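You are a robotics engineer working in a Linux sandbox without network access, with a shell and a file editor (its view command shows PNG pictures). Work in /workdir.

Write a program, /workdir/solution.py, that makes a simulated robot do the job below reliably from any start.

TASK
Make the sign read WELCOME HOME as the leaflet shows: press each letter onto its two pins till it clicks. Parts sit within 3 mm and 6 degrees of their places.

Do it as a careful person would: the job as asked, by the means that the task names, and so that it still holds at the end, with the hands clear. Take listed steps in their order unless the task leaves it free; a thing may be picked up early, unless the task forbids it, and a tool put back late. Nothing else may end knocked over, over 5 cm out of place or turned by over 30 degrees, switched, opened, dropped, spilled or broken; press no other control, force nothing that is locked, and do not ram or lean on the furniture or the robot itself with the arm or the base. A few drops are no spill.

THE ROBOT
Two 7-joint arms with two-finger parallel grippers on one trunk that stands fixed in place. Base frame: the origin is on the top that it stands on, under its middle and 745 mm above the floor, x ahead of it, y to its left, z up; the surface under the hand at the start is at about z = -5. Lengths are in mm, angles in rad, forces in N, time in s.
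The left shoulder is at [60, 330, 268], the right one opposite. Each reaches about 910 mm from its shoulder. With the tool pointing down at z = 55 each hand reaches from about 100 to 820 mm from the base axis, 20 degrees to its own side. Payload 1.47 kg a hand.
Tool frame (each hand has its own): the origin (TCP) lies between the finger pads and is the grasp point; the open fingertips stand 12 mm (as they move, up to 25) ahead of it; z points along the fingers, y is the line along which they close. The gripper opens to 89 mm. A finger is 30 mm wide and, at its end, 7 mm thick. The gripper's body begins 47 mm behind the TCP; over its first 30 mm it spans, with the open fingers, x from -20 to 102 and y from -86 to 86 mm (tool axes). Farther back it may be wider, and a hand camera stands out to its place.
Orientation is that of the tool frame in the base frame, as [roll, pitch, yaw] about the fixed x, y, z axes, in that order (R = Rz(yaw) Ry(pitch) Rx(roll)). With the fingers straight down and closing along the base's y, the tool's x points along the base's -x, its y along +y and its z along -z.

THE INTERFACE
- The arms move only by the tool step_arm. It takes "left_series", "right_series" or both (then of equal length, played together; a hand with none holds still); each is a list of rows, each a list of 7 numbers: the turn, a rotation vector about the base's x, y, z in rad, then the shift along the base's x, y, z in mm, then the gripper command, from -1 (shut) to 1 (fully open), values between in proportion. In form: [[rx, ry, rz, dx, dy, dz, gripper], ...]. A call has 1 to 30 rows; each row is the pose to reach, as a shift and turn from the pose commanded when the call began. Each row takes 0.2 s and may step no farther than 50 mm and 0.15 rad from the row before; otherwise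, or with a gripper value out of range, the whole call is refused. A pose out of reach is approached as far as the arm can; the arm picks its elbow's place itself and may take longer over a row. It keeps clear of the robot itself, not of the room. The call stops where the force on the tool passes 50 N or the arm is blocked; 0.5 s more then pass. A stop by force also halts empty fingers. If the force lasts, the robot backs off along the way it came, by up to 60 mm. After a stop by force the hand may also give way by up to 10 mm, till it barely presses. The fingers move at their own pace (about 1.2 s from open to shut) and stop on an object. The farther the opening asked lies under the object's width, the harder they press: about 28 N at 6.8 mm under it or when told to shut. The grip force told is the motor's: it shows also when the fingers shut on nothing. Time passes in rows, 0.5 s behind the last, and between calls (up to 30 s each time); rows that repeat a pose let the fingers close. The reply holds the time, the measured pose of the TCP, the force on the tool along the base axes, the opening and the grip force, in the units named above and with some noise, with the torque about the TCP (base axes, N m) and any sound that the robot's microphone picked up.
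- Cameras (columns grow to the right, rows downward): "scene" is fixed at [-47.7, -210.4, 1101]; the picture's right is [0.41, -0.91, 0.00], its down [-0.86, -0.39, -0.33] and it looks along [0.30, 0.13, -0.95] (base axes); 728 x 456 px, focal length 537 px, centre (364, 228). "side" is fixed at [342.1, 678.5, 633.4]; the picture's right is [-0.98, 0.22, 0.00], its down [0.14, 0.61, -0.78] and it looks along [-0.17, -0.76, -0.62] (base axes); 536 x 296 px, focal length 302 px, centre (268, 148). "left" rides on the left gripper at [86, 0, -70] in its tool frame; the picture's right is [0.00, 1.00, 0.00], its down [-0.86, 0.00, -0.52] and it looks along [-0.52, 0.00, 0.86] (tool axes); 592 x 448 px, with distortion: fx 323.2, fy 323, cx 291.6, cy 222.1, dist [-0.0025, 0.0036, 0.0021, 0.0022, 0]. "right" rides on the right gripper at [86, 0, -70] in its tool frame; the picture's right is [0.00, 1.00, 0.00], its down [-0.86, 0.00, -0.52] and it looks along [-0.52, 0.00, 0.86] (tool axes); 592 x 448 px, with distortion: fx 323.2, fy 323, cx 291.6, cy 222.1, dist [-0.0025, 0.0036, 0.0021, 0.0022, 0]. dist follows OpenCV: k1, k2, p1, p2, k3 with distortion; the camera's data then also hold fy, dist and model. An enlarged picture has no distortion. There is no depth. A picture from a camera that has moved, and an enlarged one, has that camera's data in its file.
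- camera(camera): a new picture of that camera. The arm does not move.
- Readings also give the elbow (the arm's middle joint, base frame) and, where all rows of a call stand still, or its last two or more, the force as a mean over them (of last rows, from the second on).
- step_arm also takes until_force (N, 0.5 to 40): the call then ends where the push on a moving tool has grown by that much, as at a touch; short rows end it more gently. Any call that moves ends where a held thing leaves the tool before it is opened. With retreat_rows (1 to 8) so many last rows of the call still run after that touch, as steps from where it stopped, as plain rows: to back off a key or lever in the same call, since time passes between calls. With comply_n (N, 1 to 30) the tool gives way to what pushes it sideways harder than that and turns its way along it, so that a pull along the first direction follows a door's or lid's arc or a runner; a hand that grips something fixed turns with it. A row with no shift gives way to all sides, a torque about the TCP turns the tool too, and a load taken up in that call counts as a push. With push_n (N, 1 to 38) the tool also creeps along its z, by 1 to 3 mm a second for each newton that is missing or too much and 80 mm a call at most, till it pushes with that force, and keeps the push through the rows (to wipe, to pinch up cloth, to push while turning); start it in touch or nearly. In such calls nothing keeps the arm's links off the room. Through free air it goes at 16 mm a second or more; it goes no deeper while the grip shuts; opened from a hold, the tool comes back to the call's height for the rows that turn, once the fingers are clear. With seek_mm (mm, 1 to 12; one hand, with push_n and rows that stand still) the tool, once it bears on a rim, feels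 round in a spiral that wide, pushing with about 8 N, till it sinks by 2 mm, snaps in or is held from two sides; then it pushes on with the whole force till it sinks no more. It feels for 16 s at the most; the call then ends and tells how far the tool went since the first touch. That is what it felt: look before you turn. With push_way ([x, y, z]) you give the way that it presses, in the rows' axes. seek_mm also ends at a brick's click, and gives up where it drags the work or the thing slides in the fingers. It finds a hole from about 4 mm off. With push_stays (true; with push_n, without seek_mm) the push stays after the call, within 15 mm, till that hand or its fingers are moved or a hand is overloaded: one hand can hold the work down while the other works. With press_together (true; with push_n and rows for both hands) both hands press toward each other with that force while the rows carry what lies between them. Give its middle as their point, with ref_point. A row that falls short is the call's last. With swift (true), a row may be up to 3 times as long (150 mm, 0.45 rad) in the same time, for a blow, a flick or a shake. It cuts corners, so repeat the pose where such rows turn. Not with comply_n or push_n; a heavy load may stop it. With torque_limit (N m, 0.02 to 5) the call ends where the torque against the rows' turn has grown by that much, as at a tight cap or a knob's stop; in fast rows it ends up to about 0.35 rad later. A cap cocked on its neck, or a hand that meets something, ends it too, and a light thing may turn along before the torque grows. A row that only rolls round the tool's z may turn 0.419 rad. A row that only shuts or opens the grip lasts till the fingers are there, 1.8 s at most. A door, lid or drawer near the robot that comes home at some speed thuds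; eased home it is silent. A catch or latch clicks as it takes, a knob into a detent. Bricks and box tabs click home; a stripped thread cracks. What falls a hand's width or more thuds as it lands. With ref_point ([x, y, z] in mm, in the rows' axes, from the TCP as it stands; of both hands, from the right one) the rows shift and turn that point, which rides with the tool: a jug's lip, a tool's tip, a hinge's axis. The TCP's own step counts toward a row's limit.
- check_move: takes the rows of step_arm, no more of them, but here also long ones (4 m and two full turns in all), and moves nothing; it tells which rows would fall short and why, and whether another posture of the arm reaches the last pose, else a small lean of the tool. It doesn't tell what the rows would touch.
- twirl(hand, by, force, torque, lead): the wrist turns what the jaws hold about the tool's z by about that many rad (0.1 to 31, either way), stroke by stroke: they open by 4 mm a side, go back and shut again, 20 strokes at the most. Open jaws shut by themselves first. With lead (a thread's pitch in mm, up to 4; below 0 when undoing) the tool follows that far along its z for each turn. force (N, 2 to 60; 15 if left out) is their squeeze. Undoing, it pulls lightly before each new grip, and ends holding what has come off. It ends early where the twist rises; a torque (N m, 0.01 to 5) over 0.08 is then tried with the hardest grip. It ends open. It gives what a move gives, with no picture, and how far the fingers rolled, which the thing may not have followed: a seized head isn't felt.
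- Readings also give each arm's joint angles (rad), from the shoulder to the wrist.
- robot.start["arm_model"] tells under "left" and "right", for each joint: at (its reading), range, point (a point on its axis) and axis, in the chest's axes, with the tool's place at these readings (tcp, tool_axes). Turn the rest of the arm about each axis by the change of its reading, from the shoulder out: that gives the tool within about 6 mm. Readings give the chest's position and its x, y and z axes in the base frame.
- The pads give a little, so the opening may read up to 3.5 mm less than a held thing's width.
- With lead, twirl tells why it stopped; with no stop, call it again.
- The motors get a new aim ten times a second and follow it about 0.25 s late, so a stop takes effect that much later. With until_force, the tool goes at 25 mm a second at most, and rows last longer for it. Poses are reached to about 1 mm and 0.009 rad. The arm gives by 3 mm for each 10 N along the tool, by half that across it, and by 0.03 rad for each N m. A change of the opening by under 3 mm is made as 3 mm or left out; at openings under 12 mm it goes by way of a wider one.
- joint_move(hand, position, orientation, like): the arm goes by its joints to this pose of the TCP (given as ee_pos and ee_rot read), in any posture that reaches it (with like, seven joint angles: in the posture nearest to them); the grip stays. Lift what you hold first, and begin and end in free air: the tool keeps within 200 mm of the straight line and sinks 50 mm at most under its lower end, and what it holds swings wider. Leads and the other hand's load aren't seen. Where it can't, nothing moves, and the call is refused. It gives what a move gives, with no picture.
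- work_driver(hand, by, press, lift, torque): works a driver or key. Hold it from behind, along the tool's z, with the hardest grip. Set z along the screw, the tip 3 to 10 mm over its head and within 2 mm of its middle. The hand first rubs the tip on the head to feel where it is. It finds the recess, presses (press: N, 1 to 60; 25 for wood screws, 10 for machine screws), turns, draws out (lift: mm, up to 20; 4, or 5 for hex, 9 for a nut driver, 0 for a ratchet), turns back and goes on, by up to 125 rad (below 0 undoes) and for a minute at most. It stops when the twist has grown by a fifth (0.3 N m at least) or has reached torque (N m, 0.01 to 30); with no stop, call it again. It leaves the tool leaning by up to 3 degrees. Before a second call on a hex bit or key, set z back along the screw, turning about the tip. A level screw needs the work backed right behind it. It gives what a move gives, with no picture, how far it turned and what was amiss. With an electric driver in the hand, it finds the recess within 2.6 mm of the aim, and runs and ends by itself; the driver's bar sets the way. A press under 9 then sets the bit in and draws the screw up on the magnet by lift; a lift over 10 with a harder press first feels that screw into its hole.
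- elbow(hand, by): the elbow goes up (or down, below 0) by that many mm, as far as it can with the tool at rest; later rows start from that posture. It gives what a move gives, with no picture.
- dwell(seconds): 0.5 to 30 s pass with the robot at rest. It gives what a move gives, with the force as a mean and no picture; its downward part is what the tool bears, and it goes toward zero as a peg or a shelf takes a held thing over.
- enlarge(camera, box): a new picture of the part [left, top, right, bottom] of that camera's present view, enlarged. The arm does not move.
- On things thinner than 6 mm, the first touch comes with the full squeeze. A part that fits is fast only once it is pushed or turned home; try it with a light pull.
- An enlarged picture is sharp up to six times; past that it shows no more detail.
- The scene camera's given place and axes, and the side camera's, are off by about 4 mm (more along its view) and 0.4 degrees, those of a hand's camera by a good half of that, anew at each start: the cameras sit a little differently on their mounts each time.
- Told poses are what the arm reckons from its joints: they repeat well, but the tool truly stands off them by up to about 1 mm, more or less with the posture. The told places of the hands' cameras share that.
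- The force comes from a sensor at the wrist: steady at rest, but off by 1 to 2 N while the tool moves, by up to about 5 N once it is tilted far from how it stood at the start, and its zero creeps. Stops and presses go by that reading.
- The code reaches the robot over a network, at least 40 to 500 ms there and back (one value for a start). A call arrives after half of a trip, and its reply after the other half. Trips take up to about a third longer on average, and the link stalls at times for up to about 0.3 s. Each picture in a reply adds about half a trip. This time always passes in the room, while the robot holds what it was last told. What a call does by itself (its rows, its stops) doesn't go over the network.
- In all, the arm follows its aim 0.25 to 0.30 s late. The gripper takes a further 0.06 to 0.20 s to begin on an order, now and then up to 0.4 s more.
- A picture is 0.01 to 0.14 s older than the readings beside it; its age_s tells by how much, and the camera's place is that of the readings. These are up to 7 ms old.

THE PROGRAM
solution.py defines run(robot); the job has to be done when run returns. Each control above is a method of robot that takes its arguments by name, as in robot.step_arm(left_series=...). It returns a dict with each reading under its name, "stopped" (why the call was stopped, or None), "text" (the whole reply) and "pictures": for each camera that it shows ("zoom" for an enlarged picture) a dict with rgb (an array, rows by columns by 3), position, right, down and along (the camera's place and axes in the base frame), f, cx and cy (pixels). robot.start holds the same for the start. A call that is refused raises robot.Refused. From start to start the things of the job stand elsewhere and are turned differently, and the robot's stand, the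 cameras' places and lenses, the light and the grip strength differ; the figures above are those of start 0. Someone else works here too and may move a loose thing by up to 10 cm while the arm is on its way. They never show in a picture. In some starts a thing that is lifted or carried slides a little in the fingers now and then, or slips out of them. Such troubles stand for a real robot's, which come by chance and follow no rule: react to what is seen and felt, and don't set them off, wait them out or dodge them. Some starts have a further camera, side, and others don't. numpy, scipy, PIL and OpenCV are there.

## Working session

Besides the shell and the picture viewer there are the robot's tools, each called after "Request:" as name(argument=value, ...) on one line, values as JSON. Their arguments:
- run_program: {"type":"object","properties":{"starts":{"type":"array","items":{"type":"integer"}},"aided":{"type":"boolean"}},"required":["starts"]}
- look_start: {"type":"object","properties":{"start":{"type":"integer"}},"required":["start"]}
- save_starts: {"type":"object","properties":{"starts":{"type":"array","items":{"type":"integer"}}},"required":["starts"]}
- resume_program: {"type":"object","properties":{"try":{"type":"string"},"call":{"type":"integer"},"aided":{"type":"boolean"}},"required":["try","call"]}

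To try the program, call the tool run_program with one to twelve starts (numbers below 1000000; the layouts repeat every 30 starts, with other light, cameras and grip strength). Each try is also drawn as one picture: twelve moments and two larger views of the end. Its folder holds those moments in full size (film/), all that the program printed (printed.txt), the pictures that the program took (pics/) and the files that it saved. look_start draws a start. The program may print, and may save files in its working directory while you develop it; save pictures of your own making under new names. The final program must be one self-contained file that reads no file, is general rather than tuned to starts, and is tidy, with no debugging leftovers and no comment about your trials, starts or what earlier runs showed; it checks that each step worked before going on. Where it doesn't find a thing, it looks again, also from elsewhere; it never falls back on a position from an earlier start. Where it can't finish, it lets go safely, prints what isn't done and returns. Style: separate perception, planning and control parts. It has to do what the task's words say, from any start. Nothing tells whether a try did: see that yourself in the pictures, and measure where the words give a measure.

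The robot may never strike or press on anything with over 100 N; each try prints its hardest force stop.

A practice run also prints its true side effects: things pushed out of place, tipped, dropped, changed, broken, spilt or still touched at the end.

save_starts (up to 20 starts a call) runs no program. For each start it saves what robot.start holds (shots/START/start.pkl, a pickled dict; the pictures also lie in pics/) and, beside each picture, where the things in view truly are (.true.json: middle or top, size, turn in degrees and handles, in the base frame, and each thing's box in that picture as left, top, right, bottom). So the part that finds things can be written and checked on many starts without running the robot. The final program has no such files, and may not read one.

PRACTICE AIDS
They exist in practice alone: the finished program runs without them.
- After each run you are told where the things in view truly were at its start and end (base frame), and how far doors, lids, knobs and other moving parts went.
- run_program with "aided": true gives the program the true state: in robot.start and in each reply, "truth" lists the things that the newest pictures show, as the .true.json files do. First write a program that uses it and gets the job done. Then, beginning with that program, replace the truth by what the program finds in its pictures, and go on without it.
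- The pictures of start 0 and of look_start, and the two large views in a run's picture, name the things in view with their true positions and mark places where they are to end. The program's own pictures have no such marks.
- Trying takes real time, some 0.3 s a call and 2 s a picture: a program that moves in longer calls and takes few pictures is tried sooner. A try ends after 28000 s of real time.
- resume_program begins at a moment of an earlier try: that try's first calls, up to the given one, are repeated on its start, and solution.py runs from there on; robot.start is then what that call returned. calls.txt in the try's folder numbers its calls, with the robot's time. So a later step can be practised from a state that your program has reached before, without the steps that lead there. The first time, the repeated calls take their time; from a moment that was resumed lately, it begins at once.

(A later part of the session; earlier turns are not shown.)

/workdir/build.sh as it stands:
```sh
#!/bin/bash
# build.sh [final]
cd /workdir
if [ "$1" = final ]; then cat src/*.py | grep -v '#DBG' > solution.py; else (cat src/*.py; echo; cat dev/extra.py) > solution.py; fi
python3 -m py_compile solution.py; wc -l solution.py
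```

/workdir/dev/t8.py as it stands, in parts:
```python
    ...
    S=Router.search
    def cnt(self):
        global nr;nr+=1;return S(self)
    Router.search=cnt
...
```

```bash
cd /workdir/dev && sed -i 's/def cnt(self):/def cnt(self,f):/; s/return S(self)/return S(self,f)/' t8.py && cat > dry.sh <<'E'
#!/bin/bash
cd /workdir/dev; export OMP_NUM_THREADS=1 OPENBLAS_NUM_THREADS=1
(python3 t8.py 0 1 2 3 4 5 6 7 8 9 10 11 12 13 > a.txt 2>&1 &  python3 t8.py 14 15 16 17 18 19 20 21 22 23 24 25 26 27 28 29 > b.txt 2>&1; wait); cat a.txt b.txt | sed -E 's/ [A-Z] [lr][0-3]>[0-2],?/ ./g'
E
chmod +x dry.sh; ./dry.sh
```

```text
0 32s route 3s rrt 0 legs 68 | v22, W r2/h6.0_LAY0 r0>0, . . [z185 e238 t0.0 n4], . . . E r1/h2.3>2, . [z186 e105 t0.5 n10], O r2/h5.3_LAY0 l1>0, . E r1/h2.3_LAY0 r1/h1.5>3
1 38s route 8s rrt 4 legs 68 | v22, . . . . O l0>3, M l0_LAY0 l1/h1.5>2, E l2/h3.8_LAY0 l0>5, . . [z147 e229 t0.7 n14], M l9>0, E l8/h5.3_LAY0 l0>0
2 27s route 4s rrt 2 legs 85 | v22, [z179 e90 t0.2 n4], W r5/h3.2>0, . L l0/h1.5>0, [z168 e184 t0.7 n14], C l8>0, . . . . . . E l2/h3.8_LAY0 l0>0
3 34s route 4s rrt 2 legs 74 | v22, W r5/h7.5_LAY1 l0>0, . L r3/h3.8_LAY0 l0>0, C l3/h1.5>1, . . . H l3/h3.8_LAY1 r0>0, O l5/h2.7>0, [z188 e153 t0.4 n4], M r4/h3.0_LAY1 r0>0, E l2/h1.5>1
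4 24s route 2s rrt 0 legs 51 | v22, . E r0/h1.5>0, . . . . E r1/h2.3>1, . O l2/h3.0_LAY0 l0>0, . E l2/h3.0_LAY0 l0>0
5 20s route 2s rrt 0 legs 96 | v22, . . L r0/h1.5>0, . . . . . [z141 e249 t0.6 n14], O r8>0, [z146 e178 t0.7 n14], M r7>0, .
6 23s route 3s rrt 0 legs 57 | v22, . . L l4/h1.5>0, C l0/h1.5>0, . . . . O r3/h4.5_LAY1 l0>0, . .
7 40s route 3s rrt 1 legs 64 | v22, W r5>0, E l2/h4.5_LAY1 l0>1, . . . . E l2/h5.3_LAY1 l1>0, H l2/h4.5_LAY1 r1>0, . . E r3/h4.5_LAY2 l0>0
8 24s route 2s rrt 2 legs 41 | v22, W r3/h5.0_LAY1 l0>1, . L r2/h1.5>1, . . . . . O r3/h2.3>1, . .
9 57s route 26s rrt 14 legs 61 | v22, . [z218 e99 t0.4 n5], . . C l5/h1.5>0, . . . H l5>0, NOROUTE, NOROUTE, [z241 e120 t0.8 n4], O r1/h4.5_LAY3 l1>0, [z178 e147 t0.4 n4], [z166 e172 t0.2 n5], M l1/h3.0_LAY2 l2>0, E r6>1
10 27s route 2s rrt 0 legs 71 | v22, . . . . O l1/h1.5>0, . . [z163 e256 t0.7 n14], H l8>1, O r2/h3.8_LAY1 r0>0, M l2/h2.5>0, E r2/h3.8_LAY0 l0>0
11 31s route 3s rrt 1 legs 95 | v22, . . . . . . E r1/h1.5>3, . O r3/h3.0_LAY0 r0/h1.5>2, [z117 e207 t0.6 n17], M r1/h2.5>7, [z158 e222 t0.7 n20], E r2/h3.0_LAY0 r0/h1.5>10
12 18s route 2s rrt 0 legs 81 | v22, . . . . [z146 e194 t0.6 n14], O r7>0, . . . [z179 e215 t0.7 n14], O l8>0, . E l0/h1.5>0
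13 39s route 5s rrt 4 legs 105 | v22, . [z79 e20 t0.4 n2], [z185 e60 t0.1 n4], E r2/h3.8_LAY1 r1>0, L l2/h1.5>0, [z129 e162 t0.6 n15], C l9>0, O r1/h1.5>0, M r3/h2.5>1, E l3/h3.0_LAY1 l0>0, . O-hidden, M r6/h2.5>0, E l2/h3.8_LAY0 r0>2
14 23s route 2s rrt 0 legs 73 | v22, W r8>0, . . . . . . . O r4/h3.0_LAY1 l0>0, . .
15 22s route 2s rrt 0 legs 48 | v22, . . . . . . . H l2/h5.3_LAY0 l0>0, . . E r2/h1.5>3
16 29s route 3s rrt 1 legs 66 | v22, . . . . . . [z191 e93 t0.0 n3], E r3/h1.5>0, . O r2/h3.0_LAY1 l1>0, . [z190 e107 t0.8 n15], E l10>0
17 30s route 3s rrt 1 legs 58 | v22, . . . . O l2/h3.0_LAY1 r1>0, . . H l2/h3.0_LAY1 l0>0, O r5/h5.3_LAY2 r0>0, . E l2/h5.3_LAY1 l0>0
18 26s route 3s rrt 0 legs 73 | v22, . . . C l2/h3.8_LAY1 l0>0, . . [z197 e127 t0.8 n12], E l7>0, . O r4>0, M l2/h2.5>0, E r2/h4.5_LAY0 r0>0
19 22s route 4s rrt 2 legs 51 | v22, . . . . . . . . . M l2/h2.5>0, [z188 e83 t0.0 n4], E l6/h1.5>0
20 23s route 3s rrt 1 legs 82 | v22, [z136 e239 t0.7 n8], W r7>0, . . . [z131 e166 t0.2 n3], O l3/h1.5>0, . . H r4>0, O r4/h1.5>1, [z191 e291 t0.7 n14], M l7>0, E l0/h2.3>1
21 23s route 3s rrt 2 legs 75 | v22, [z133 e201 t0.6 n15], W r7>0, . . [z160 e123 t0.2 n4], C l1/h1.5>0, . . . . . . [z189 e107 t0.5 n4], E r5/h4.5_LAY1 l0>0
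22 20s route 2s rrt 0 legs 50 | v22, . . . . . . . . O r3/h1.5>0, . E l1/h2.3>1
23 26s route 3s rrt 2 legs 71 | v22, . . . . . . . H l3/h2.3>1, O l1/h1.5>0, M r2/h3.0_LAY0 r0>0, [z146 e285 t0.7 n13], E r8>0
24 29s route 4s rrt 2 legs 76 | v22, [z178 e150 t0.7 n13], W r7>0, . [z184 e129 t0.0 n4], . . . M r2/h1.5>1, E l4/h3.0_LAY1 l1>0, . . [z190 e200 t0.7 n17], M l8/h1.5>1, E-hidden
25 24s route 3s rrt 2 legs 118 | v22, [z130 e169 t0.6 n15], W r3>9, E r0/h2.3>3, L r0/h1.5>2, . . M l5>0, . . [z190 e210 t0.7 n13], O l7>0, M r7>1, .
26 27s route 3s rrt 1 legs 72 | v22, [z170 e184 t0.7 n14], W r7>0, . L r2/h1.5>1, . . . . . O r0/h1.5>0, M r3/h4.0_LAY1 l1>0, .
27 24s route 3s rrt 1 legs 52 | v22, . . . . . . . . . . E l2/h3.8_LAY1 l0>0
28 27s route 3s rrt 1 legs 68 | v22, . . . C l2/h4.5_LAY1 r1>0, . . E l3/h2.3>1, . . [z130 e250 t0.5 n4], M r6/h4.5_LAY1 r0>0, [z142 e73 t0.4 n5], E r2/h3.8_LAY1 l0>0
29 18s route 3s rrt 0 legs 88 | v22, [z187 e246 t0.7 n13], W r7>0, . . [z186 e238 t0.7 n13], C l7>0, . . . . . . .
```

```bash
cd /workdir && ./build.sh
```

```text
2045 solution.py
```

Request:
run_program(starts=[1,3,6,7,9,11,13,17,21,24,25,28])

```text
start 1: the program ran to its end; ended at 992 s after 617 calls; force stops 0; side effects: none; picture: runs/017_start1/film.png
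truly, at the start (base frame, mm): sign board middle [335.0, 244.0, 12.0], turned 99.0 degrees; wooden w letter middle [143.0, 28.0, 7.0], turned -136.0 degrees; wooden l letter middle [229.0, -113.0, 7.0], turned -166.0 degrees; wooden c letter middle [562.0, 572.0, 7.0], turned -52.0 degrees; wooden o letter middle [119.0, -64.0, 7.0], turned 126.0 degrees; wooden m letter middle [139.0, 222.0, 7.0], turned 169.0 degrees; wooden e letter middle [359.0, -203.0, 7.0], turned -28.0 degrees; wooden h letter middle [287.0, 625.0, 7.0], turned -172.0 degrees; wooden o letter middle [371.0, 537.0, 7.0], turned -139.0 degrees; wooden m letter middle [469.0, -178.0, 7.0], turned 20.0 degrees; wooden e letter middle [93.0, 477.0, 7.0], turned 16.0 degrees; sign leaflet middle [608.0, 174.0, 132.0], turned -89.0 degrees
truly, at the end (base frame, mm): sign board middle [334.0, 244.0, 12.0], turned 99.0 degrees; wooden w letter middle [319.0, 78.0, 24.0], turned 99.0 degrees; wooden e letter middle [362.0, 336.0, 24.0], turned 99.0 degrees; wooden l letter middle [264.0, -92.0, 7.0], turned 167.0 degrees; wooden c letter middle [293.0, 236.0, 24.0], turned 99.0 degrees; wooden o letter middle [119.0, -64.0, 7.0], turned 126.0 degrees; wooden m letter middle [371.0, 281.0, 24.0], turned 99.0 degrees; wooden e letter middle [310.0, 137.0, 24.0], turned 99.0 degrees; wooden h letter middle [390.0, 167.0, 24.0], turned -81.0 degrees; wooden o letter middle [284.0, 292.0, 24.0], turned -81.0 degrees; wooden m letter middle [274.0, 351.0, 24.0], turned 99.0 degrees; wooden e letter middle [265.0, 406.0, 24.0], turned 99.0 degrees
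L (3w): it slipped out of the fingers. 146.1
L (3w): the arm does not take the posture asked. 342.7
L (3w): the arm does not take the posture asked. 342.7
L (3w): the arm does not take the posture asked. 342.7
L (3w): the arm does not take the posture asked. 342.7
L (3w): the arm does not take the posture asked. 342.7
L (3w): the arm does not take the posture asked. 342.7
L (3w): the arm does not take the posture asked. 342.7
L (3w): the arm does not take the posture asked. 342.7
L (3w): the arm does not take the posture asked. 342.7
C (4w): it slipped out of the fingers. 379.0
O (2h): the arm does not take the posture asked. 742.8
O (2h): the arm does not take the posture asked. 742.8
O (2h): the arm does not take the posture asked. 742.8
O (2h): the arm does not take the posture asked. 742.8
O (2h): the arm does not take the posture asked. 742.8
O (2h): the arm does not take the posture asked. 742.8
O (2h): the arm does not take the posture asked. 742.8
O (2h): the arm does not take the posture asked. 742.8
O (2h): the arm does not take the posture asked. 742.8
O (2h): the arm does not take the posture asked. 742.8
E (4h): something lies where it was to go. 862.0
RESULT 9 9 933.9
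L (3w): the arm does not take the posture asked. 952.4
L (3w): the arm does not take the posture asked. 952.4
L (3w): the arm does not take the posture asked. 952.4
L (3w): the arm does not take the posture asked. 952.4
L (3w): the arm does not take the posture asked. 952.4
L (3w): the arm does not take the posture asked. 952.4
L (3w): the arm does not take the posture asked. 952.4
L (3w): the arm does not take the posture asked. 952.4
L (3w): the arm does not take the posture asked. 952.4
L (3w): the arm does not take the posture asked. 952.4
O (2h): the arm does not take the posture asked. 952.4
O (2h): the arm does not take the posture asked. 952.4
O (2h): the arm does not take the posture asked. 952.4
O (2h): the arm does not take the posture asked. 952.4
O (2h): the arm does not take the posture asked. 952.4
O (2h): the arm does not take the posture asked. 952.4
O (2h): the arm does not take the posture asked. 952.4
O (2h): the arm does not take the posture asked. 952.4
O (2h): the arm does not take the posture asked. 952.4
O (2h): the arm does not take the posture asked. 952.4
RESULT 9 9 988.4
Not clicked on: L (letter 3 of WELCOME), O (letter 2 of HOME) (no further try is left).
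real 1395 cpu 104

start 3: the program ran to its end; ended at 848 s after 432 calls; force stops 0; side effects: none; picture: runs/017_start3/film.png
truly, at the start (base frame, mm): sign board middle [320.0, -51.0, 3.0], turned -93.0 degrees; wooden w letter middle [50.0, -428.0, -2.0], turned 10.0 degrees; wooden e letter middle [300.0, 318.0, -2.0], turned 7.0 degrees; wooden l letter middle [184.0, -307.0, -2.0], turned 140.0 degrees; wooden c letter middle [83.0, 123.0, -2.0], turned 159.0 degrees; wooden o letter middle [48.0, -102.0, -2.0], turned 171.0 degrees; wooden m letter middle [476.0, 218.0, -2.0], turned -146.0 degrees; wooden e letter middle [237.0, -535.0, -2.0], turned 75.0 degrees; wooden h letter middle [95.0, 23.0, -2.0], turned 73.0 degrees; wooden o letter middle [379.0, 265.0, -2.0], turned -139.0 degrees; wooden m letter middle [31.0, -204.0, -2.0], turned 22.0 degrees; wooden e letter middle [251.0, 402.0, -2.0], turned -145.0 degrees; sign leaflet middle [558.0, -63.0, 123.0], turned -92.0 degrees
truly, at the end (base frame, mm): sign board middle [320.0, -50.0, 3.0], turned -93.0 degrees; wooden w letter middle [372.0, 108.0, 14.0], turned 87.0 degrees; wooden e letter middle [368.0, 48.0, 14.0], turned -93.0 degrees; wooden l letter middle [365.0, 0.0, 14.0], turned -93.0 degrees; wooden c letter middle [362.0, -52.0, 14.0], turned -93.0 degrees; wooden o letter middle [280.0, -18.0, 14.0], turned 87.0 degrees; wooden m letter middle [355.0, -169.0, 14.0], turned -93.0 degrees; wooden e letter middle [352.0, -224.0, 14.0], turned -93.0 degrees; wooden h letter middle [284.0, 37.0, 14.0], turned 87.0 degrees; wooden o letter middle [359.0, -109.0, 14.0], turned 86.0 degrees; wooden m letter middle [277.0, -78.0, 14.0], turned -94.0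 degrees; wooden e letter middle [273.0, -134.0, 14.0], turned -93.0 degrees
W (1w): it slipped out of the fingers. 44.6
  NO CLICK
M (6w): it does not show in the fingers. 416.3
H (1h): it slipped out of the fingers. 523.0
E (4h): it does not show in the fingers. 745.6
E (4h): it does not show in the fingers. 756.6
E (4h): it does not show in the fingers. 769.3
RESULT 11 10 842.2
RESULT 11 11 842.2
The sign reads WELCOME HOME.
real 1343 cpu 62

start 6: the program ran to its end; ended at 620 s after 343 calls; force stops 0; side effects: none; picture: runs/017_start6/film.png
truly, at the start (base frame, mm): sign board middle [324.0, -142.0, 10.0], turned -87.0 degrees; wooden w letter middle [333.0, -513.0, 5.0], turned -110.0 degrees; wooden e letter middle [366.0, 248.0, 5.0], turned 40.0 degrees; wooden l letter middle [474.0, -195.0, 5.0], turned 117.0 degrees; wooden c letter middle [590.0, 225.0, 5.0], turned 168.0 degrees; wooden o letter middle [153.0, -290.0, 5.0], turned 19.0 degrees; wooden m letter middle [463.0, -91.0, 5.0], turned 102.0 degrees; wooden e letter middle [263.0, -430.0, 5.0], turned -170.0 degrees; wooden h letter middle [134.0, -99.0, 5.0], turned 159.0 degrees; wooden o letter middle [332.0, 329.0, 5.0], turned -11.0 degrees; wooden m letter middle [456.0, -454.0, 5.0], turned 146.0 degrees; wooden e letter middle [229.0, 155.0, 5.0], turned -115.0 degrees; sign leaflet middle [611.0, -144.0, 129.0], turned -85.0 degrees
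truly, at the end (base frame, mm): sign board middle [324.0, -142.0, 10.0], turned -87.0 degrees; wooden w letter middle [358.0, 21.0, 21.0], turned -87.0 degrees; wooden e letter middle [361.0, -39.0, 21.0], turned -87.0 degrees; wooden l letter middle [363.0, -87.0, 21.0], turned -87.0 degrees; wooden c letter middle [366.0, -138.0, 21.0], turned -87.0 degrees; wooden o letter middle [281.0, -114.0, 21.0], turned 93.0 degrees; wooden m letter middle [372.0, -255.0, 21.0], turned -87.0 degrees; wooden e letter middle [287.0, -230.0, 21.0], turned -87.0 degrees; wooden h letter middle [278.0, -59.0, 21.0], turned -87.0 degrees; wooden o letter middle [369.0, -195.0, 21.0], turned -87.0 degrees; wooden m letter middle [284.0, -174.0, 21.0], turned -87.0 degrees; wooden e letter middle [375.0, -311.0, 21.0], turned -87.0 degrees
E (7w): the fingers did not get hold of it. 307.4
RESULT 11 11 615.6
The sign reads WELCOME HOME.
real 985 cpu 42

start 7: the program ran to its end; ended at 715 s after 363 calls; force stops 1, the hardest at 50 N; side effects: none; picture: runs/017_start7/film.png
truly, at the start (base frame, mm): sign board middle [292.0, 90.0, 4.0], turned -87.0 degrees; wooden w letter middle [60.0, -99.0, -1.0], turned -51.0 degrees; wooden e letter middle [10.0, 430.0, -1.0], turned 170.0 degrees; wooden l letter middle [478.0, -244.0, -1.0], turned 169.0 degrees; wooden c letter middle [427.0, 386.0, -1.0], turned 120.0 degrees; wooden o letter middle [104.0, 87.0, -1.0], turned -5.0 degrees; wooden m letter middle [310.0, 439.0, -1.0], turned -172.0 degrees; wooden e letter middle [56.0, -186.0, -1.0], turned 23.0 degrees; wooden h letter middle [200.0, 359.0, -1.0], turned 67.0 degrees; wooden o letter middle [317.0, 531.0, -1.0], turned 149.0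 degrees; wooden m letter middle [347.0, -409.0, -1.0], turned 8.0 degrees; wooden e letter middle [125.0, 439.0, -1.0], turned 77.0 degrees; sign leaflet middle [551.0, 69.0, 123.0], turned -87.0 degrees
truly, at the end (base frame, mm): sign board middle [292.0, 91.0, 4.0], turned -87.0 degrees; wooden w letter middle [326.0, 254.0, 15.0], turned -87.0 degrees; wooden e letter middle [254.0, 2.0, 15.0], turned -87.0 degrees; wooden l letter middle [331.0, 146.0, 15.0], turned -87.0 degrees; wooden c letter middle [334.0, 94.0, 15.0], turned -87.0 degrees; wooden o letter middle [249.0, 118.0, 15.0], turned 93.0 degrees; wooden m letter middle [252.0, 58.0, 15.0], turned -87.0 degrees; wooden e letter middle [342.0, -79.0, 15.0], turned -87.0 degrees; wooden h letter middle [246.0, 173.0, 15.0], turned 93.0 degrees; wooden o letter middle [337.0, 37.0, 15.0], turned -87.0 degrees; wooden m letter middle [340.0, -23.0, 15.0], turned -87.0 degrees; wooden e letter middle [329.0, 194.0, 15.0], turned -87.0 degrees
W (1w): it slipped out of the fingers. 37.6
E (2w): it slipped out of the fingers. 140.9
RESULT 11 11 710.2
The sign reads WELCOME HOME.
real 1143 cpu 60

start 9: the program ran to its end; ended at 1597 s after 819 calls; force stops 0; side effects: wl o8 on the floor; picture: runs/017_start9/film.png
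truly, at the start (base frame, mm): sign board middle [310.0, -119.0, 3.0], turned -47.0 degrees; wooden w letter middle [453.0, -464.0, -2.0], turned 144.0 degrees; wooden e letter middle [-129.0, -120.0, -2.0], turned -85.0 degrees; wooden l letter middle [557.0, -254.0, -2.0], turned -74.0 degrees; wooden c letter middle [257.0, 174.0, -2.0], turned 69.0 degrees; wooden o letter middle [642.0, -336.0, -2.0], turned 133.0 degrees; wooden m letter middle [135.0, 180.0, -2.0], turned -3.0 degrees; wooden e letter middle [309.0, -430.0, -2.0], turned -121.0 degrees; wooden h letter middle [299.0, 243.0, -2.0], turned -136.0 degrees; wooden o letter middle [104.0, 47.0, -2.0], turned -44.0 degrees; wooden m letter middle [732.0, -353.0, -2.0], turned 38.0 degrees; wooden e letter middle [6.0, -112.0, -2.0], turned -72.0 degrees; sign leaflet middle [498.0, 44.0, 123.0], turned -45.0 degrees
truly, at the end (base frame, mm): sign board middle [308.0, -114.0, 3.0], turned -47.0 degrees; wooden w letter middle [229.0, 32.0, 14.0], turned -47.0 degrees; wooden e letter middle [270.0, -12.0, 14.0], turned -47.0 degrees; wooden l letter middle [303.0, -47.0, 14.0], turned -47.0 degrees; wooden c letter middle [-123.0, 116.0, -2.0], turned -135.0 degrees; wooden o letter middle [377.0, -127.0, 14.0], turned 133.0 degrees; wooden m letter middle [298.0, -165.0, 14.0], turned -47.0 degrees; wooden e letter middle [456.0, -212.0, 14.0], turned -47.0 degrees; wooden h letter middle [220.0, -81.0, 14.0], turned 133.0 degrees; wooden o letter middle [-34.0, 739.0, -742.0], turned -8.0 degrees; wooden m letter middle [418.0, -171.0, 14.0], turned -47.0 degrees; wooden e letter middle [336.0, -206.0, 14.0], turned -47.0 degrees; sign leaflet middle [498.0, 44.0, 123.0], turned -45.0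 degrees
O (5w): it slipped out of the fingers. 214.5
O (2h): it does not show in the fingers. 413.7
O (2h): it does not show in the fingers. 416.8
O (2h): it does not show in the fingers. 420.1
O (2h): no free way for the arm. 463.6
O (2h): no free way for the arm. 463.6
O (2h): no free way for the arm. 463.6
O (2h): no free way for the arm. 463.6
O (2h): no free way for the arm. 463.6
O (2h): no free way for the arm. 463.6
M (3h): no free way for the arm. 463.6
M (3h): no free way for the arm. 463.6
M (3h): no free way for the arm. 463.6
M (3h): no free way for the arm. 463.6
M (3h): no free way for the arm. 463.6
M (3h): no free way for the arm. 463.6
M (3h): it slipped out of the fingers. 557.1
M (3h): the fingers did not get hold of it. 599.8
M (3h): no free way for the arm. 651.7
E (4h): its pins were not where they had been. 780.6
E (4h): its pins were not where they had been. 800.5
E (4h): it does not show in the fingers. 810.9
E (4h): it slipped out of the fingers. 830.9
E (4h): no free way for the arm. 872.0
E (4h): no free way for the arm. 872.0
E (4h): no free way for the arm. 872.0
E (4h): no free way for the arm. 872.0
E (4h): its pins were not where they had been. 937.0
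RESULT 7 8 980.4
O (2h): it does not show in the fingers. 1183.5
O (2h): it does not show in the fingers. 1186.4
O (2h): it does not show in the fingers. 1189.5
O (2h): the arm does not take the posture asked. 1309.9
O (2h): the arm does not take the posture asked. 1309.9
O (2h): the arm does not take the posture asked. 1309.9
O (2h): the arm does not take the posture asked. 1309.9
O (2h): the arm does not take the posture asked. 1309.9
O (2h): the arm does not take the posture asked. 1309.9
E (4h): its pins were not where they had been. 1383.8
E (4h): its pins were not where they had been. 1397.8
E (4h): its pins were not where they had been. 1411.9
E (4h): its pins were not where they had been. 1480.6
E (4h): its pins were not where they had been. 1497.5
E (4h): its pins were not where they had been. 1514.0
E (4h): it slipped out of the fingers. 1528.0
RESULT 9 10 1592.9
Not clicked on: C (letter 4 of WELCOME), O (letter 2 of HOME) (no further try is left).
real 2341 cpu 392

start 11: the program ran to its end; ended at 1205 s after 664 calls; force stops 0; side effects: none; picture: runs/017_start11/film.png
truly, at the start (base frame, mm): sign board middle [263.0, -239.0, 11.0], turned -96.0 degrees; wooden w letter middle [340.0, -741.0, 6.0], turned 82.0 degrees; wooden e letter middle [49.0, -172.0, 6.0], turned 57.0 degrees; wooden l letter middle [39.0, -652.0, 6.0], turned -130.0 degrees; wooden c letter middle [343.0, 187.0, 6.0], turned 24.0 degrees; wooden o letter middle [80.0, -466.0, 6.0], turned -48.0 degrees; wooden m letter middle [122.0, -16.0, 6.0], turned -131.0 degrees; wooden e letter middle [212.0, -538.0, 6.0], turned -84.0 degrees; wooden h letter middle [394.0, -307.0, 6.0], turned 72.0 degrees; wooden o letter middle [421.0, -199.0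, 6.0], turned -67.0 degrees; wooden m letter middle [416.0, -635.0, 6.0], turned 43.0 degrees; wooden e letter middle [225.0, 210.0, 6.0], turned 134.0 degrees; sign leaflet middle [563.0, -299.0, 130.0], turned -96.0 degrees
truly, at the end (base frame, mm): sign board middle [263.0, -236.0, 11.0], turned -96.0 degrees; wooden w letter middle [322.0, -81.0, 22.0], turned -96.0 degrees; wooden e letter middle [286.0, -412.0, 22.0], turned -96.0 degrees; wooden l letter middle [310.0, -188.0, 22.0], turned -96.0 degrees; wooden c letter middle [305.0, -240.0, 22.0], turned -96.0 degrees; wooden o letter middle [224.0, -203.0, 22.0], turned -97.0 degrees; wooden m letter middle [218.0, -262.0, 22.0], turned -96.0 degrees; wooden e letter middle [315.0, -140.0, 22.0], turned -96.0 degrees; wooden h letter middle [230.0, -148.0, 22.0], turned 84.0 degrees; wooden o letter middle [299.0, -296.0, 22.0], turned -96.0 degrees; wooden m letter middle [292.0, -356.0, 22.0], turned -96.0 degrees; wooden e letter middle [284.0, 153.0, 16.0], turned -34.0 degrees
E (7w): it slipped out of the fingers. 383.4
E (4h): no such letter is to be seen. 981.0
E (4h): no such letter is to be seen. 1132.3
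E (4h): the arm does not take the posture asked. 1154.0
E (4h): the arm does not take the posture asked. 1154.0
E (4h): the arm does not take the posture asked. 1154.0
E (4h): the arm does not take the posture asked. 1154.0
E (4h): the arm does not take the posture asked. 1154.0
E (4h): the arm does not take the posture asked. 1154.0
E (4h): the arm does not take the posture asked. 1154.0
E (4h): the arm does not take the posture asked. 1154.0
RESULT 10 10 1171.4
E (4h): the arm does not take the posture asked. 1180.7
E (4h): the arm does not take the posture asked. 1180.7
E (4h): the arm does not take the posture asked. 1180.7
E (4h): the arm does not take the posture asked. 1180.7
E (4h): the arm does not take the posture asked. 1180.7
E (4h): the arm does not take the posture asked. 1180.7
E (4h): the arm does not take the posture asked. 1180.7
E (4h): the arm does not take the posture asked. 1180.7
E (4h): the arm does not take the posture asked. 1180.7
E (4h): the arm does not take the posture asked. 1180.7
RESULT 10 10 1201.4
Not clicked on: E (letter 4 of HOME) (no further try is left).
real 1558 cpu 92

start 13: the program ran to its end; ended at 824 s after 403 calls; force stops 0; side effects: none; picture: runs/017_start13/film.png
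truly, at the start (base frame, mm): sign board middle [215.0, -18.0, 11.0], turned -88.0 degrees; wooden w letter middle [266.0, -441.0, 6.0], turned 46.0 degrees; wooden e letter middle [181.0, 340.0, 6.0], turned -100.0 degrees; wooden l letter middle [366.0, -142.0, 6.0], turned 91.0 degrees; wooden c letter middle [182.0, 428.0, 6.0], turned 96.0 degrees; wooden m letter middle [70.0, -152.0, 6.0], turned 20.0 degrees; wooden e letter middle [-37.0, -220.0, 6.0], turned -158.0 degrees; wooden h letter middle [400.0, 392.0, 6.0], turned -24.0 degrees; wooden o letter middle [260.0, 286.0, 6.0], turned 12.0 degrees; wooden m letter middle [235.0, -325.0, 6.0], turned -146.0 degrees; wooden e letter middle [173.0, 252.0, 6.0], turned 168.0 degrees; sign leaflet middle [500.0, -18.0, 131.0], turned -88.0 degrees
truly, at the end (base frame, mm): sign board middle [215.0, -17.0, 11.0], turned -88.0 degrees; wooden w letter middle [252.0, 145.0, 23.0], turned -88.0 degrees; wooden e letter middle [176.0, -105.0, 23.0], turned -88.0 degrees; wooden l letter middle [256.0, 37.0, 23.0], turned -88.0 degrees; wooden c letter middle [257.0, -15.0, 23.0], turned -88.0 degrees; wooden o letter middle [172.0, 11.0, 23.0], turned 92.0 degrees; wooden m letter middle [174.0, -49.0, 23.0], turned -88.0 degrees; wooden e letter middle [254.0, 85.0, 23.0], turned -88.0 degrees; wooden h letter middle [171.0, 66.0, 23.0], turned 92.0 degrees; wooden o letter middle [259.0, -72.0, 23.0], turned 92.0 degrees; wooden m letter middle [261.0, -132.0, 23.0], turned -88.0 degrees; wooden e letter middle [262.0, -188.0, 23.0], turned -88.0 degrees
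RESULT 11 11 817.9
The sign reads WELCOME HOME.
real 1282 cpu 60

start 17: the program ran to its end; ended at 692 s after 341 calls; force stops 0; side effects: none; picture: runs/017_start17/film.png
truly, at the start (base frame, mm): sign board middle [315.0, -13.0, 10.0], turned -95.0 degrees; wooden w letter middle [282.0, -367.0, 5.0], turned -81.0 degrees; wooden e letter middle [525.0, 329.0, 5.0], turned 34.0 degrees; wooden l letter middle [517.0, -284.0, 5.0], turned -3.0 degrees; wooden c letter middle [302.0, 309.0, 5.0], turned 35.0 degrees; wooden o letter middle [128.0, -255.0, 5.0], turned -18.0 degrees; wooden m letter middle [411.0, 347.0, 5.0], turned 158.0 degrees; wooden e letter middle [378.0, -294.0, 5.0], turned 166.0 degrees; wooden h letter middle [103.0, 197.0, 5.0], turned 126.0 degrees; wooden o letter middle [187.0, 295.0, 5.0], turned 156.0 degrees; wooden m letter middle [429.0, -380.0, 5.0], turned 163.0 degrees; wooden e letter middle [150.0, 393.0, 5.0], turned 168.0 degrees; sign leaflet middle [603.0, 17.0, 130.0], turned -90.0 degrees
truly, at the end (base frame, mm): sign board middle [314.0, -13.0, 10.0], turned -95.0 degrees; wooden w letter middle [369.0, 144.0, 21.0], turned -95.0 degrees; wooden e letter middle [364.0, 84.0, 21.0], turned -94.0 degrees; wooden l letter middle [361.0, 36.0, 21.0], turned -95.0 degrees; wooden c letter middle [356.0, -15.0, 21.0], turned -94.0 degrees; wooden o letter middle [275.0, 20.0, 21.0], turned 85.0 degrees; wooden m letter middle [347.0, -132.0, 21.0], turned -95.0 degrees; wooden e letter middle [342.0, -188.0, 21.0], turned -95.0 degrees; wooden h letter middle [279.0, 75.0, 21.0], turned -95.0 degrees; wooden o letter middle [352.0, -72.0, 21.0], turned 86.0 degrees; wooden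 m letter middle [270.0, -40.0, 21.0], turned -95.0 degrees; wooden e letter middle [266.0, -96.0, 21.0], turned -95.0 degrees
RESULT 11 11 688.1
The sign reads WELCOME HOME.
real 1112 cpu 42

start 21: the program ran to its end; ended at 722 s after 342 calls; force stops 1, the hardest at 50 N; side effects: none; picture: runs/017_start21/film.png
truly, at the start (base frame, mm): sign board middle [364.0, -218.0, 4.0], turned -93.0 degrees; wooden w letter middle [140.0, -468.0, -1.0], turned 69.0 degrees; wooden e letter middle [300.0, 162.0, -1.0], turned 119.0 degrees; wooden l letter middle [500.0, -532.0, -1.0], turned 30.0 degrees; wooden c letter middle [584.0, 135.0, -1.0], turned 49.0 degrees; wooden o letter middle [373.0, -521.0, -1.0], turned 40.0 degrees; wooden m letter middle [141.0, -30.0, -1.0], turned -132.0 degrees; wooden e letter middle [40.0, -234.0, -1.0], turned -45.0 degrees; wooden h letter middle [296.0, 352.0, -1.0], turned -16.0 degrees; wooden o letter middle [376.0, 95.0, -1.0], turned 12.0 degrees; wooden m letter middle [259.0, -583.0, -1.0], turned -118.0 degrees; wooden e letter middle [344.0, 243.0, -1.0], turned 125.0 degrees; sign leaflet middle [580.0, -143.0, 124.0], turned -92.0 degrees
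truly, at the end (base frame, mm): sign board middle [364.0, -218.0, 4.0], turned -93.0 degrees; wooden w letter middle [414.0, -60.0, 15.0], turned -93.0 degrees; wooden e letter middle [411.0, -119.0, 15.0], turned -93.0 degrees; wooden l letter middle [409.0, -167.0, 15.0], turned -93.0 degrees; wooden c letter middle [406.0, -219.0, 15.0], turned -93.0 degrees; wooden o letter middle [403.0, -276.0, 15.0], turned 87.0 degrees; wooden m letter middle [321.0, -247.0, 15.0], turned -93.0 degrees; wooden e letter middle [318.0, -303.0, 15.0], turned -93.0 degrees; wooden h letter middle [326.0, -132.0, 15.0], turned -93.0 degrees; wooden o letter middle [324.0, -187.0, 15.0], turned 87.0 degrees; wooden m letter middle [400.0, -336.0, 15.0], turned -93.0 degrees; wooden e letter middle [398.0, -392.0, 15.0], turned -93.0 degrees
W (1w): it slipped out of the fingers. 50.9
RESULT 11 11 717.1
The sign reads WELCOME HOME.
real 1050 cpu 38

start 24: the program ran to its end; ended at 856 s after 425 calls; force stops 1, the hardest at 50 N; side effects: none; picture: runs/017_start24/film.png
truly, at the start (base frame, mm): sign board middle [259.0, -62.0, 9.0], turned -87.0 degrees; wooden w letter middle [31.0, -146.0, 4.0], turned 118.0 degrees; wooden e letter middle [394.0, 77.0, 4.0], turned 45.0 degrees; wooden l letter middle [556.0, -348.0, 4.0], turned -90.0 degrees; wooden c letter middle [264.0, 277.0, 4.0], turned 27.0 degrees; wooden o letter middle [352.0, -382.0, 4.0], turned -74.0 degrees; wooden m letter middle [57.0, 182.0, 4.0], turned 171.0 degrees; wooden h letter middle [397.0, 396.0, 4.0], turned 2.0 degrees; wooden o letter middle [403.0, 225.0, 4.0], turned 129.0 degrees; wooden m letter middle [224.0, -457.0, 4.0], turned -114.0 degrees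; wooden e letter middle [140.0, 235.0, 4.0], turned 94.0 degrees; sign leaflet middle [543.0, -28.0, 128.0], turned -87.0 degrees
truly, at the end (base frame, mm): sign board middle [258.0, -62.0, 9.0], turned -87.0 degrees; wooden w letter middle [291.0, 101.0, 20.0], turned -87.0 degrees; wooden e letter middle [294.0, 41.0, 20.0], turned -87.0 degrees; wooden l letter middle [297.0, -7.0, 20.0], turned -87.0 degrees; wooden c letter middle [300.0, -59.0, 20.0], turned -86.0 degrees; wooden o letter middle [303.0, -115.0, 20.0], turned 93.0 degrees; wooden m letter middle [218.0, -95.0, 20.0], turned -87.0 degrees; wooden e letter middle [310.0, -231.0, 20.0], turned -87.0 degrees; wooden h letter middle [212.0, 20.0, 20.0], turned -86.0 degrees; wooden o letter middle [215.0, -35.0, 20.0], turned 93.0 degrees; wooden m letter middle [307.0, -175.0, 20.0], turned -87.0 degrees; wooden e letter middle [221.0, -151.0, 20.0], turned -87.0 degrees
O (5w): it does not show in the fingers. 277.2
O (5w): it does not show in the fingers. 281.1
O (5w): it does not show in the fingers. 285.0
O (5w): it does not show in the fingers. 321.1
O (5w): it does not show in the fingers. 324.7
O (5w): it does not show in the fingers. 328.6
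O (5w): it does not show in the fingers. 364.0
O (5w): it does not show in the fingers. 367.9
RESULT 10 10 797.0
RESULT 11 11 850.7
The sign reads WELCOME HOME.
real 1320 cpu 72

start 25: the program ran to its end; ended at 4468 s after 2234 calls; force stops 0; side effects: none; picture: runs/017_start25/film.png
truly, at the start (base frame, mm): sign board middle [231.0, -98.0, 8.0], turned 88.0 degrees; wooden w letter middle [465.0, -524.0, 3.0], turned -24.0 degrees; wooden e letter middle [346.0, 182.0, 3.0], turned -23.0 degrees; wooden l letter middle [391.0, -186.0, 3.0], turned 23.0 degrees; wooden c letter middle [464.0, 191.0, 3.0], turned -104.0 degrees; wooden o letter middle [436.0, -280.0, 3.0], turned 86.0 degrees; wooden m letter middle [18.0, 102.0, 3.0], turned 173.0 degrees; wooden e letter middle [435.0, -425.0, 3.0], turned -12.0 degrees; wooden h letter middle [318.0, 360.0, 3.0], turned -12.0 degrees; wooden o letter middle [222.0, 332.0, 3.0], turned 147.0 degrees; wooden m letter middle [189.0, -419.0, 3.0], turned 170.0 degrees; wooden e letter middle [546.0, 299.0, 3.0], turned -159.0 degrees; sign leaflet middle [585.0, -124.0, 128.0], turned -85.0 degrees
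truly, at the end (base frame, mm): sign board middle [231.0, -97.0, 8.0], turned 88.0 degrees; wooden w letter middle [183.0, -256.0, 20.0], turned 88.0 degrees; wooden e letter middle [185.0, -196.0, 20.0], turned 88.0 degrees; wooden l letter middle [187.0, -148.0, 20.0], turned 88.0 degrees; wooden c letter middle [394.0, -81.0, 3.0], turned 0.0 degrees; wooden o letter middle [191.0, -39.0, 20.0], turned 88.0 degrees; wooden m letter middle [193.0, 21.0, 20.0], turned 88.0 degrees; wooden e letter middle [195.0, 77.0, 20.0], turned 88.0 degrees; wooden h letter middle [270.0, -183.0, 20.0], turned -92.0 degrees; wooden o letter middle [496.0, -200.0, 22.0], turned 110.0 degrees; wooden m letter middle [274.0, -68.0, 20.0], turned 88.0 degrees; wooden e letter middle [276.0, -12.0, 20.0], turned 88.0 degrees
E (7w): it slipped out of the fingers. 360.7
O (2h): it slipped out of the fingers. 493.6
O (2h): its pins were not where they had been. 669.4
O (2h): its pins were not where they had been. 693.1
O (2h): it slipped out of the fingers. 711.6
O (2h): no such letter is to be seen. 884.7
O (2h): no such letter is to be seen. 1077.7
O (2h): no such letter is to be seen. 1261.9
O (2h): no such letter is to be seen. 1469.7
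O (2h): no such letter is to be seen. 1674.6
O (2h): no such letter is to be seen. 1868.0
RESULT 9 10 2023.4
C (4w): it did not slide onto its pins. 2077.8
C (4w): it did not slide onto its pins. 2115.1
C (4w): it did not slide onto its pins. 2151.1
C (4w): it does not show in the fingers. 2188.9
C (4w): it does not show in the fingers. 2192.4
C (4w): it does not show in the fingers. 2195.8
C (4w): it does not show in the fingers. 2225.1
C (4w): it does not show in the fingers. 2228.4
O (2h): no such letter is to be seen. 2440.8
O (2h): no such letter is to be seen. 2680.7
O (2h): no such letter is to be seen. 2940.6
O (2h): no such letter is to be seen. 3160.9
O (2h): no such letter is to be seen. 3365.1
O (2h): no such letter is to be seen. 3601.9
O (2h): no such letter is to be seen. 3825.2
O (2h): no such letter is to be seen. 4014.2
O (2h): no such letter is to be seen. 4244.7
O (2h): no such letter is to be seen. 4455.1
RESULT 9 9 4463.6
Not clicked on: C (letter 4 of WELCOME), O (letter 2 of HOME) (no further try is left).
real 4258 cpu 407

start 28: the program ran to its end; ended at 698 s after 347 calls; force stops 0; side effects: none; picture: runs/017_start28/film.png
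truly, at the start (base frame, mm): sign board middle [264.0, 14.0, 12.0], turned -92.0 degrees; wooden w letter middle [376.0, -341.0, 7.0], turned -117.0 degrees; wooden e letter middle [387.0, 345.0, 7.0], turned 42.0 degrees; wooden l letter middle [361.0, -453.0, 7.0], turned -94.0 degrees; wooden c letter middle [177.0, 322.0, 7.0], turned 15.0 degrees; wooden o letter middle [347.0, -264.0, 7.0], turned 83.0 degrees; wooden m letter middle [331.0, 488.0, 7.0], turned -141.0 degrees; wooden e letter middle [-23.0, -230.0, 7.0], turned -164.0 degrees; wooden h letter middle [414.0, 40.0, 7.0], turned 36.0 degrees; wooden o letter middle [474.0, 297.0, 7.0], turned -3.0 degrees; wooden m letter middle [163.0, -351.0, 7.0], turned -81.0 degrees; wooden e letter middle [197.0, 447.0, 7.0], turned -4.0 degrees; sign leaflet middle [573.0, -39.0, 132.0], turned -94.0 degrees
truly, at the end (base frame, mm): sign board middle [264.0, 14.0, 12.0], turned -92.0 degrees; wooden w letter middle [312.0, 174.0, 23.0], turned -92.0 degrees; wooden e letter middle [310.0, 114.0, 23.0], turned -92.0 degrees; wooden l letter middle [308.0, 66.0, 23.0], turned -92.0 degrees; wooden c letter middle [306.0, 14.0, 23.0], turned -92.0 degrees; wooden o letter middle [304.0, -43.0, 23.0], turned -92.0 degrees; wooden m letter middle [301.0, -103.0, 23.0], turned -92.0 degrees; wooden e letter middle [219.0, -70.0, 23.0], turned -92.0 degrees; wooden h letter middle [225.0, 100.0, 23.0], turned 88.0 degrees; wooden o letter middle [223.0, 46.0, 23.0], turned 88.0 degrees; wooden m letter middle [221.0, -14.0, 23.0], turned -92.0 degrees; wooden e letter middle [299.0, -159.0, 23.0], turned -92.0 degrees
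RESULT 11 11 692.1
The sign reads WELCOME HOME.
real 1134 cpu 40
```

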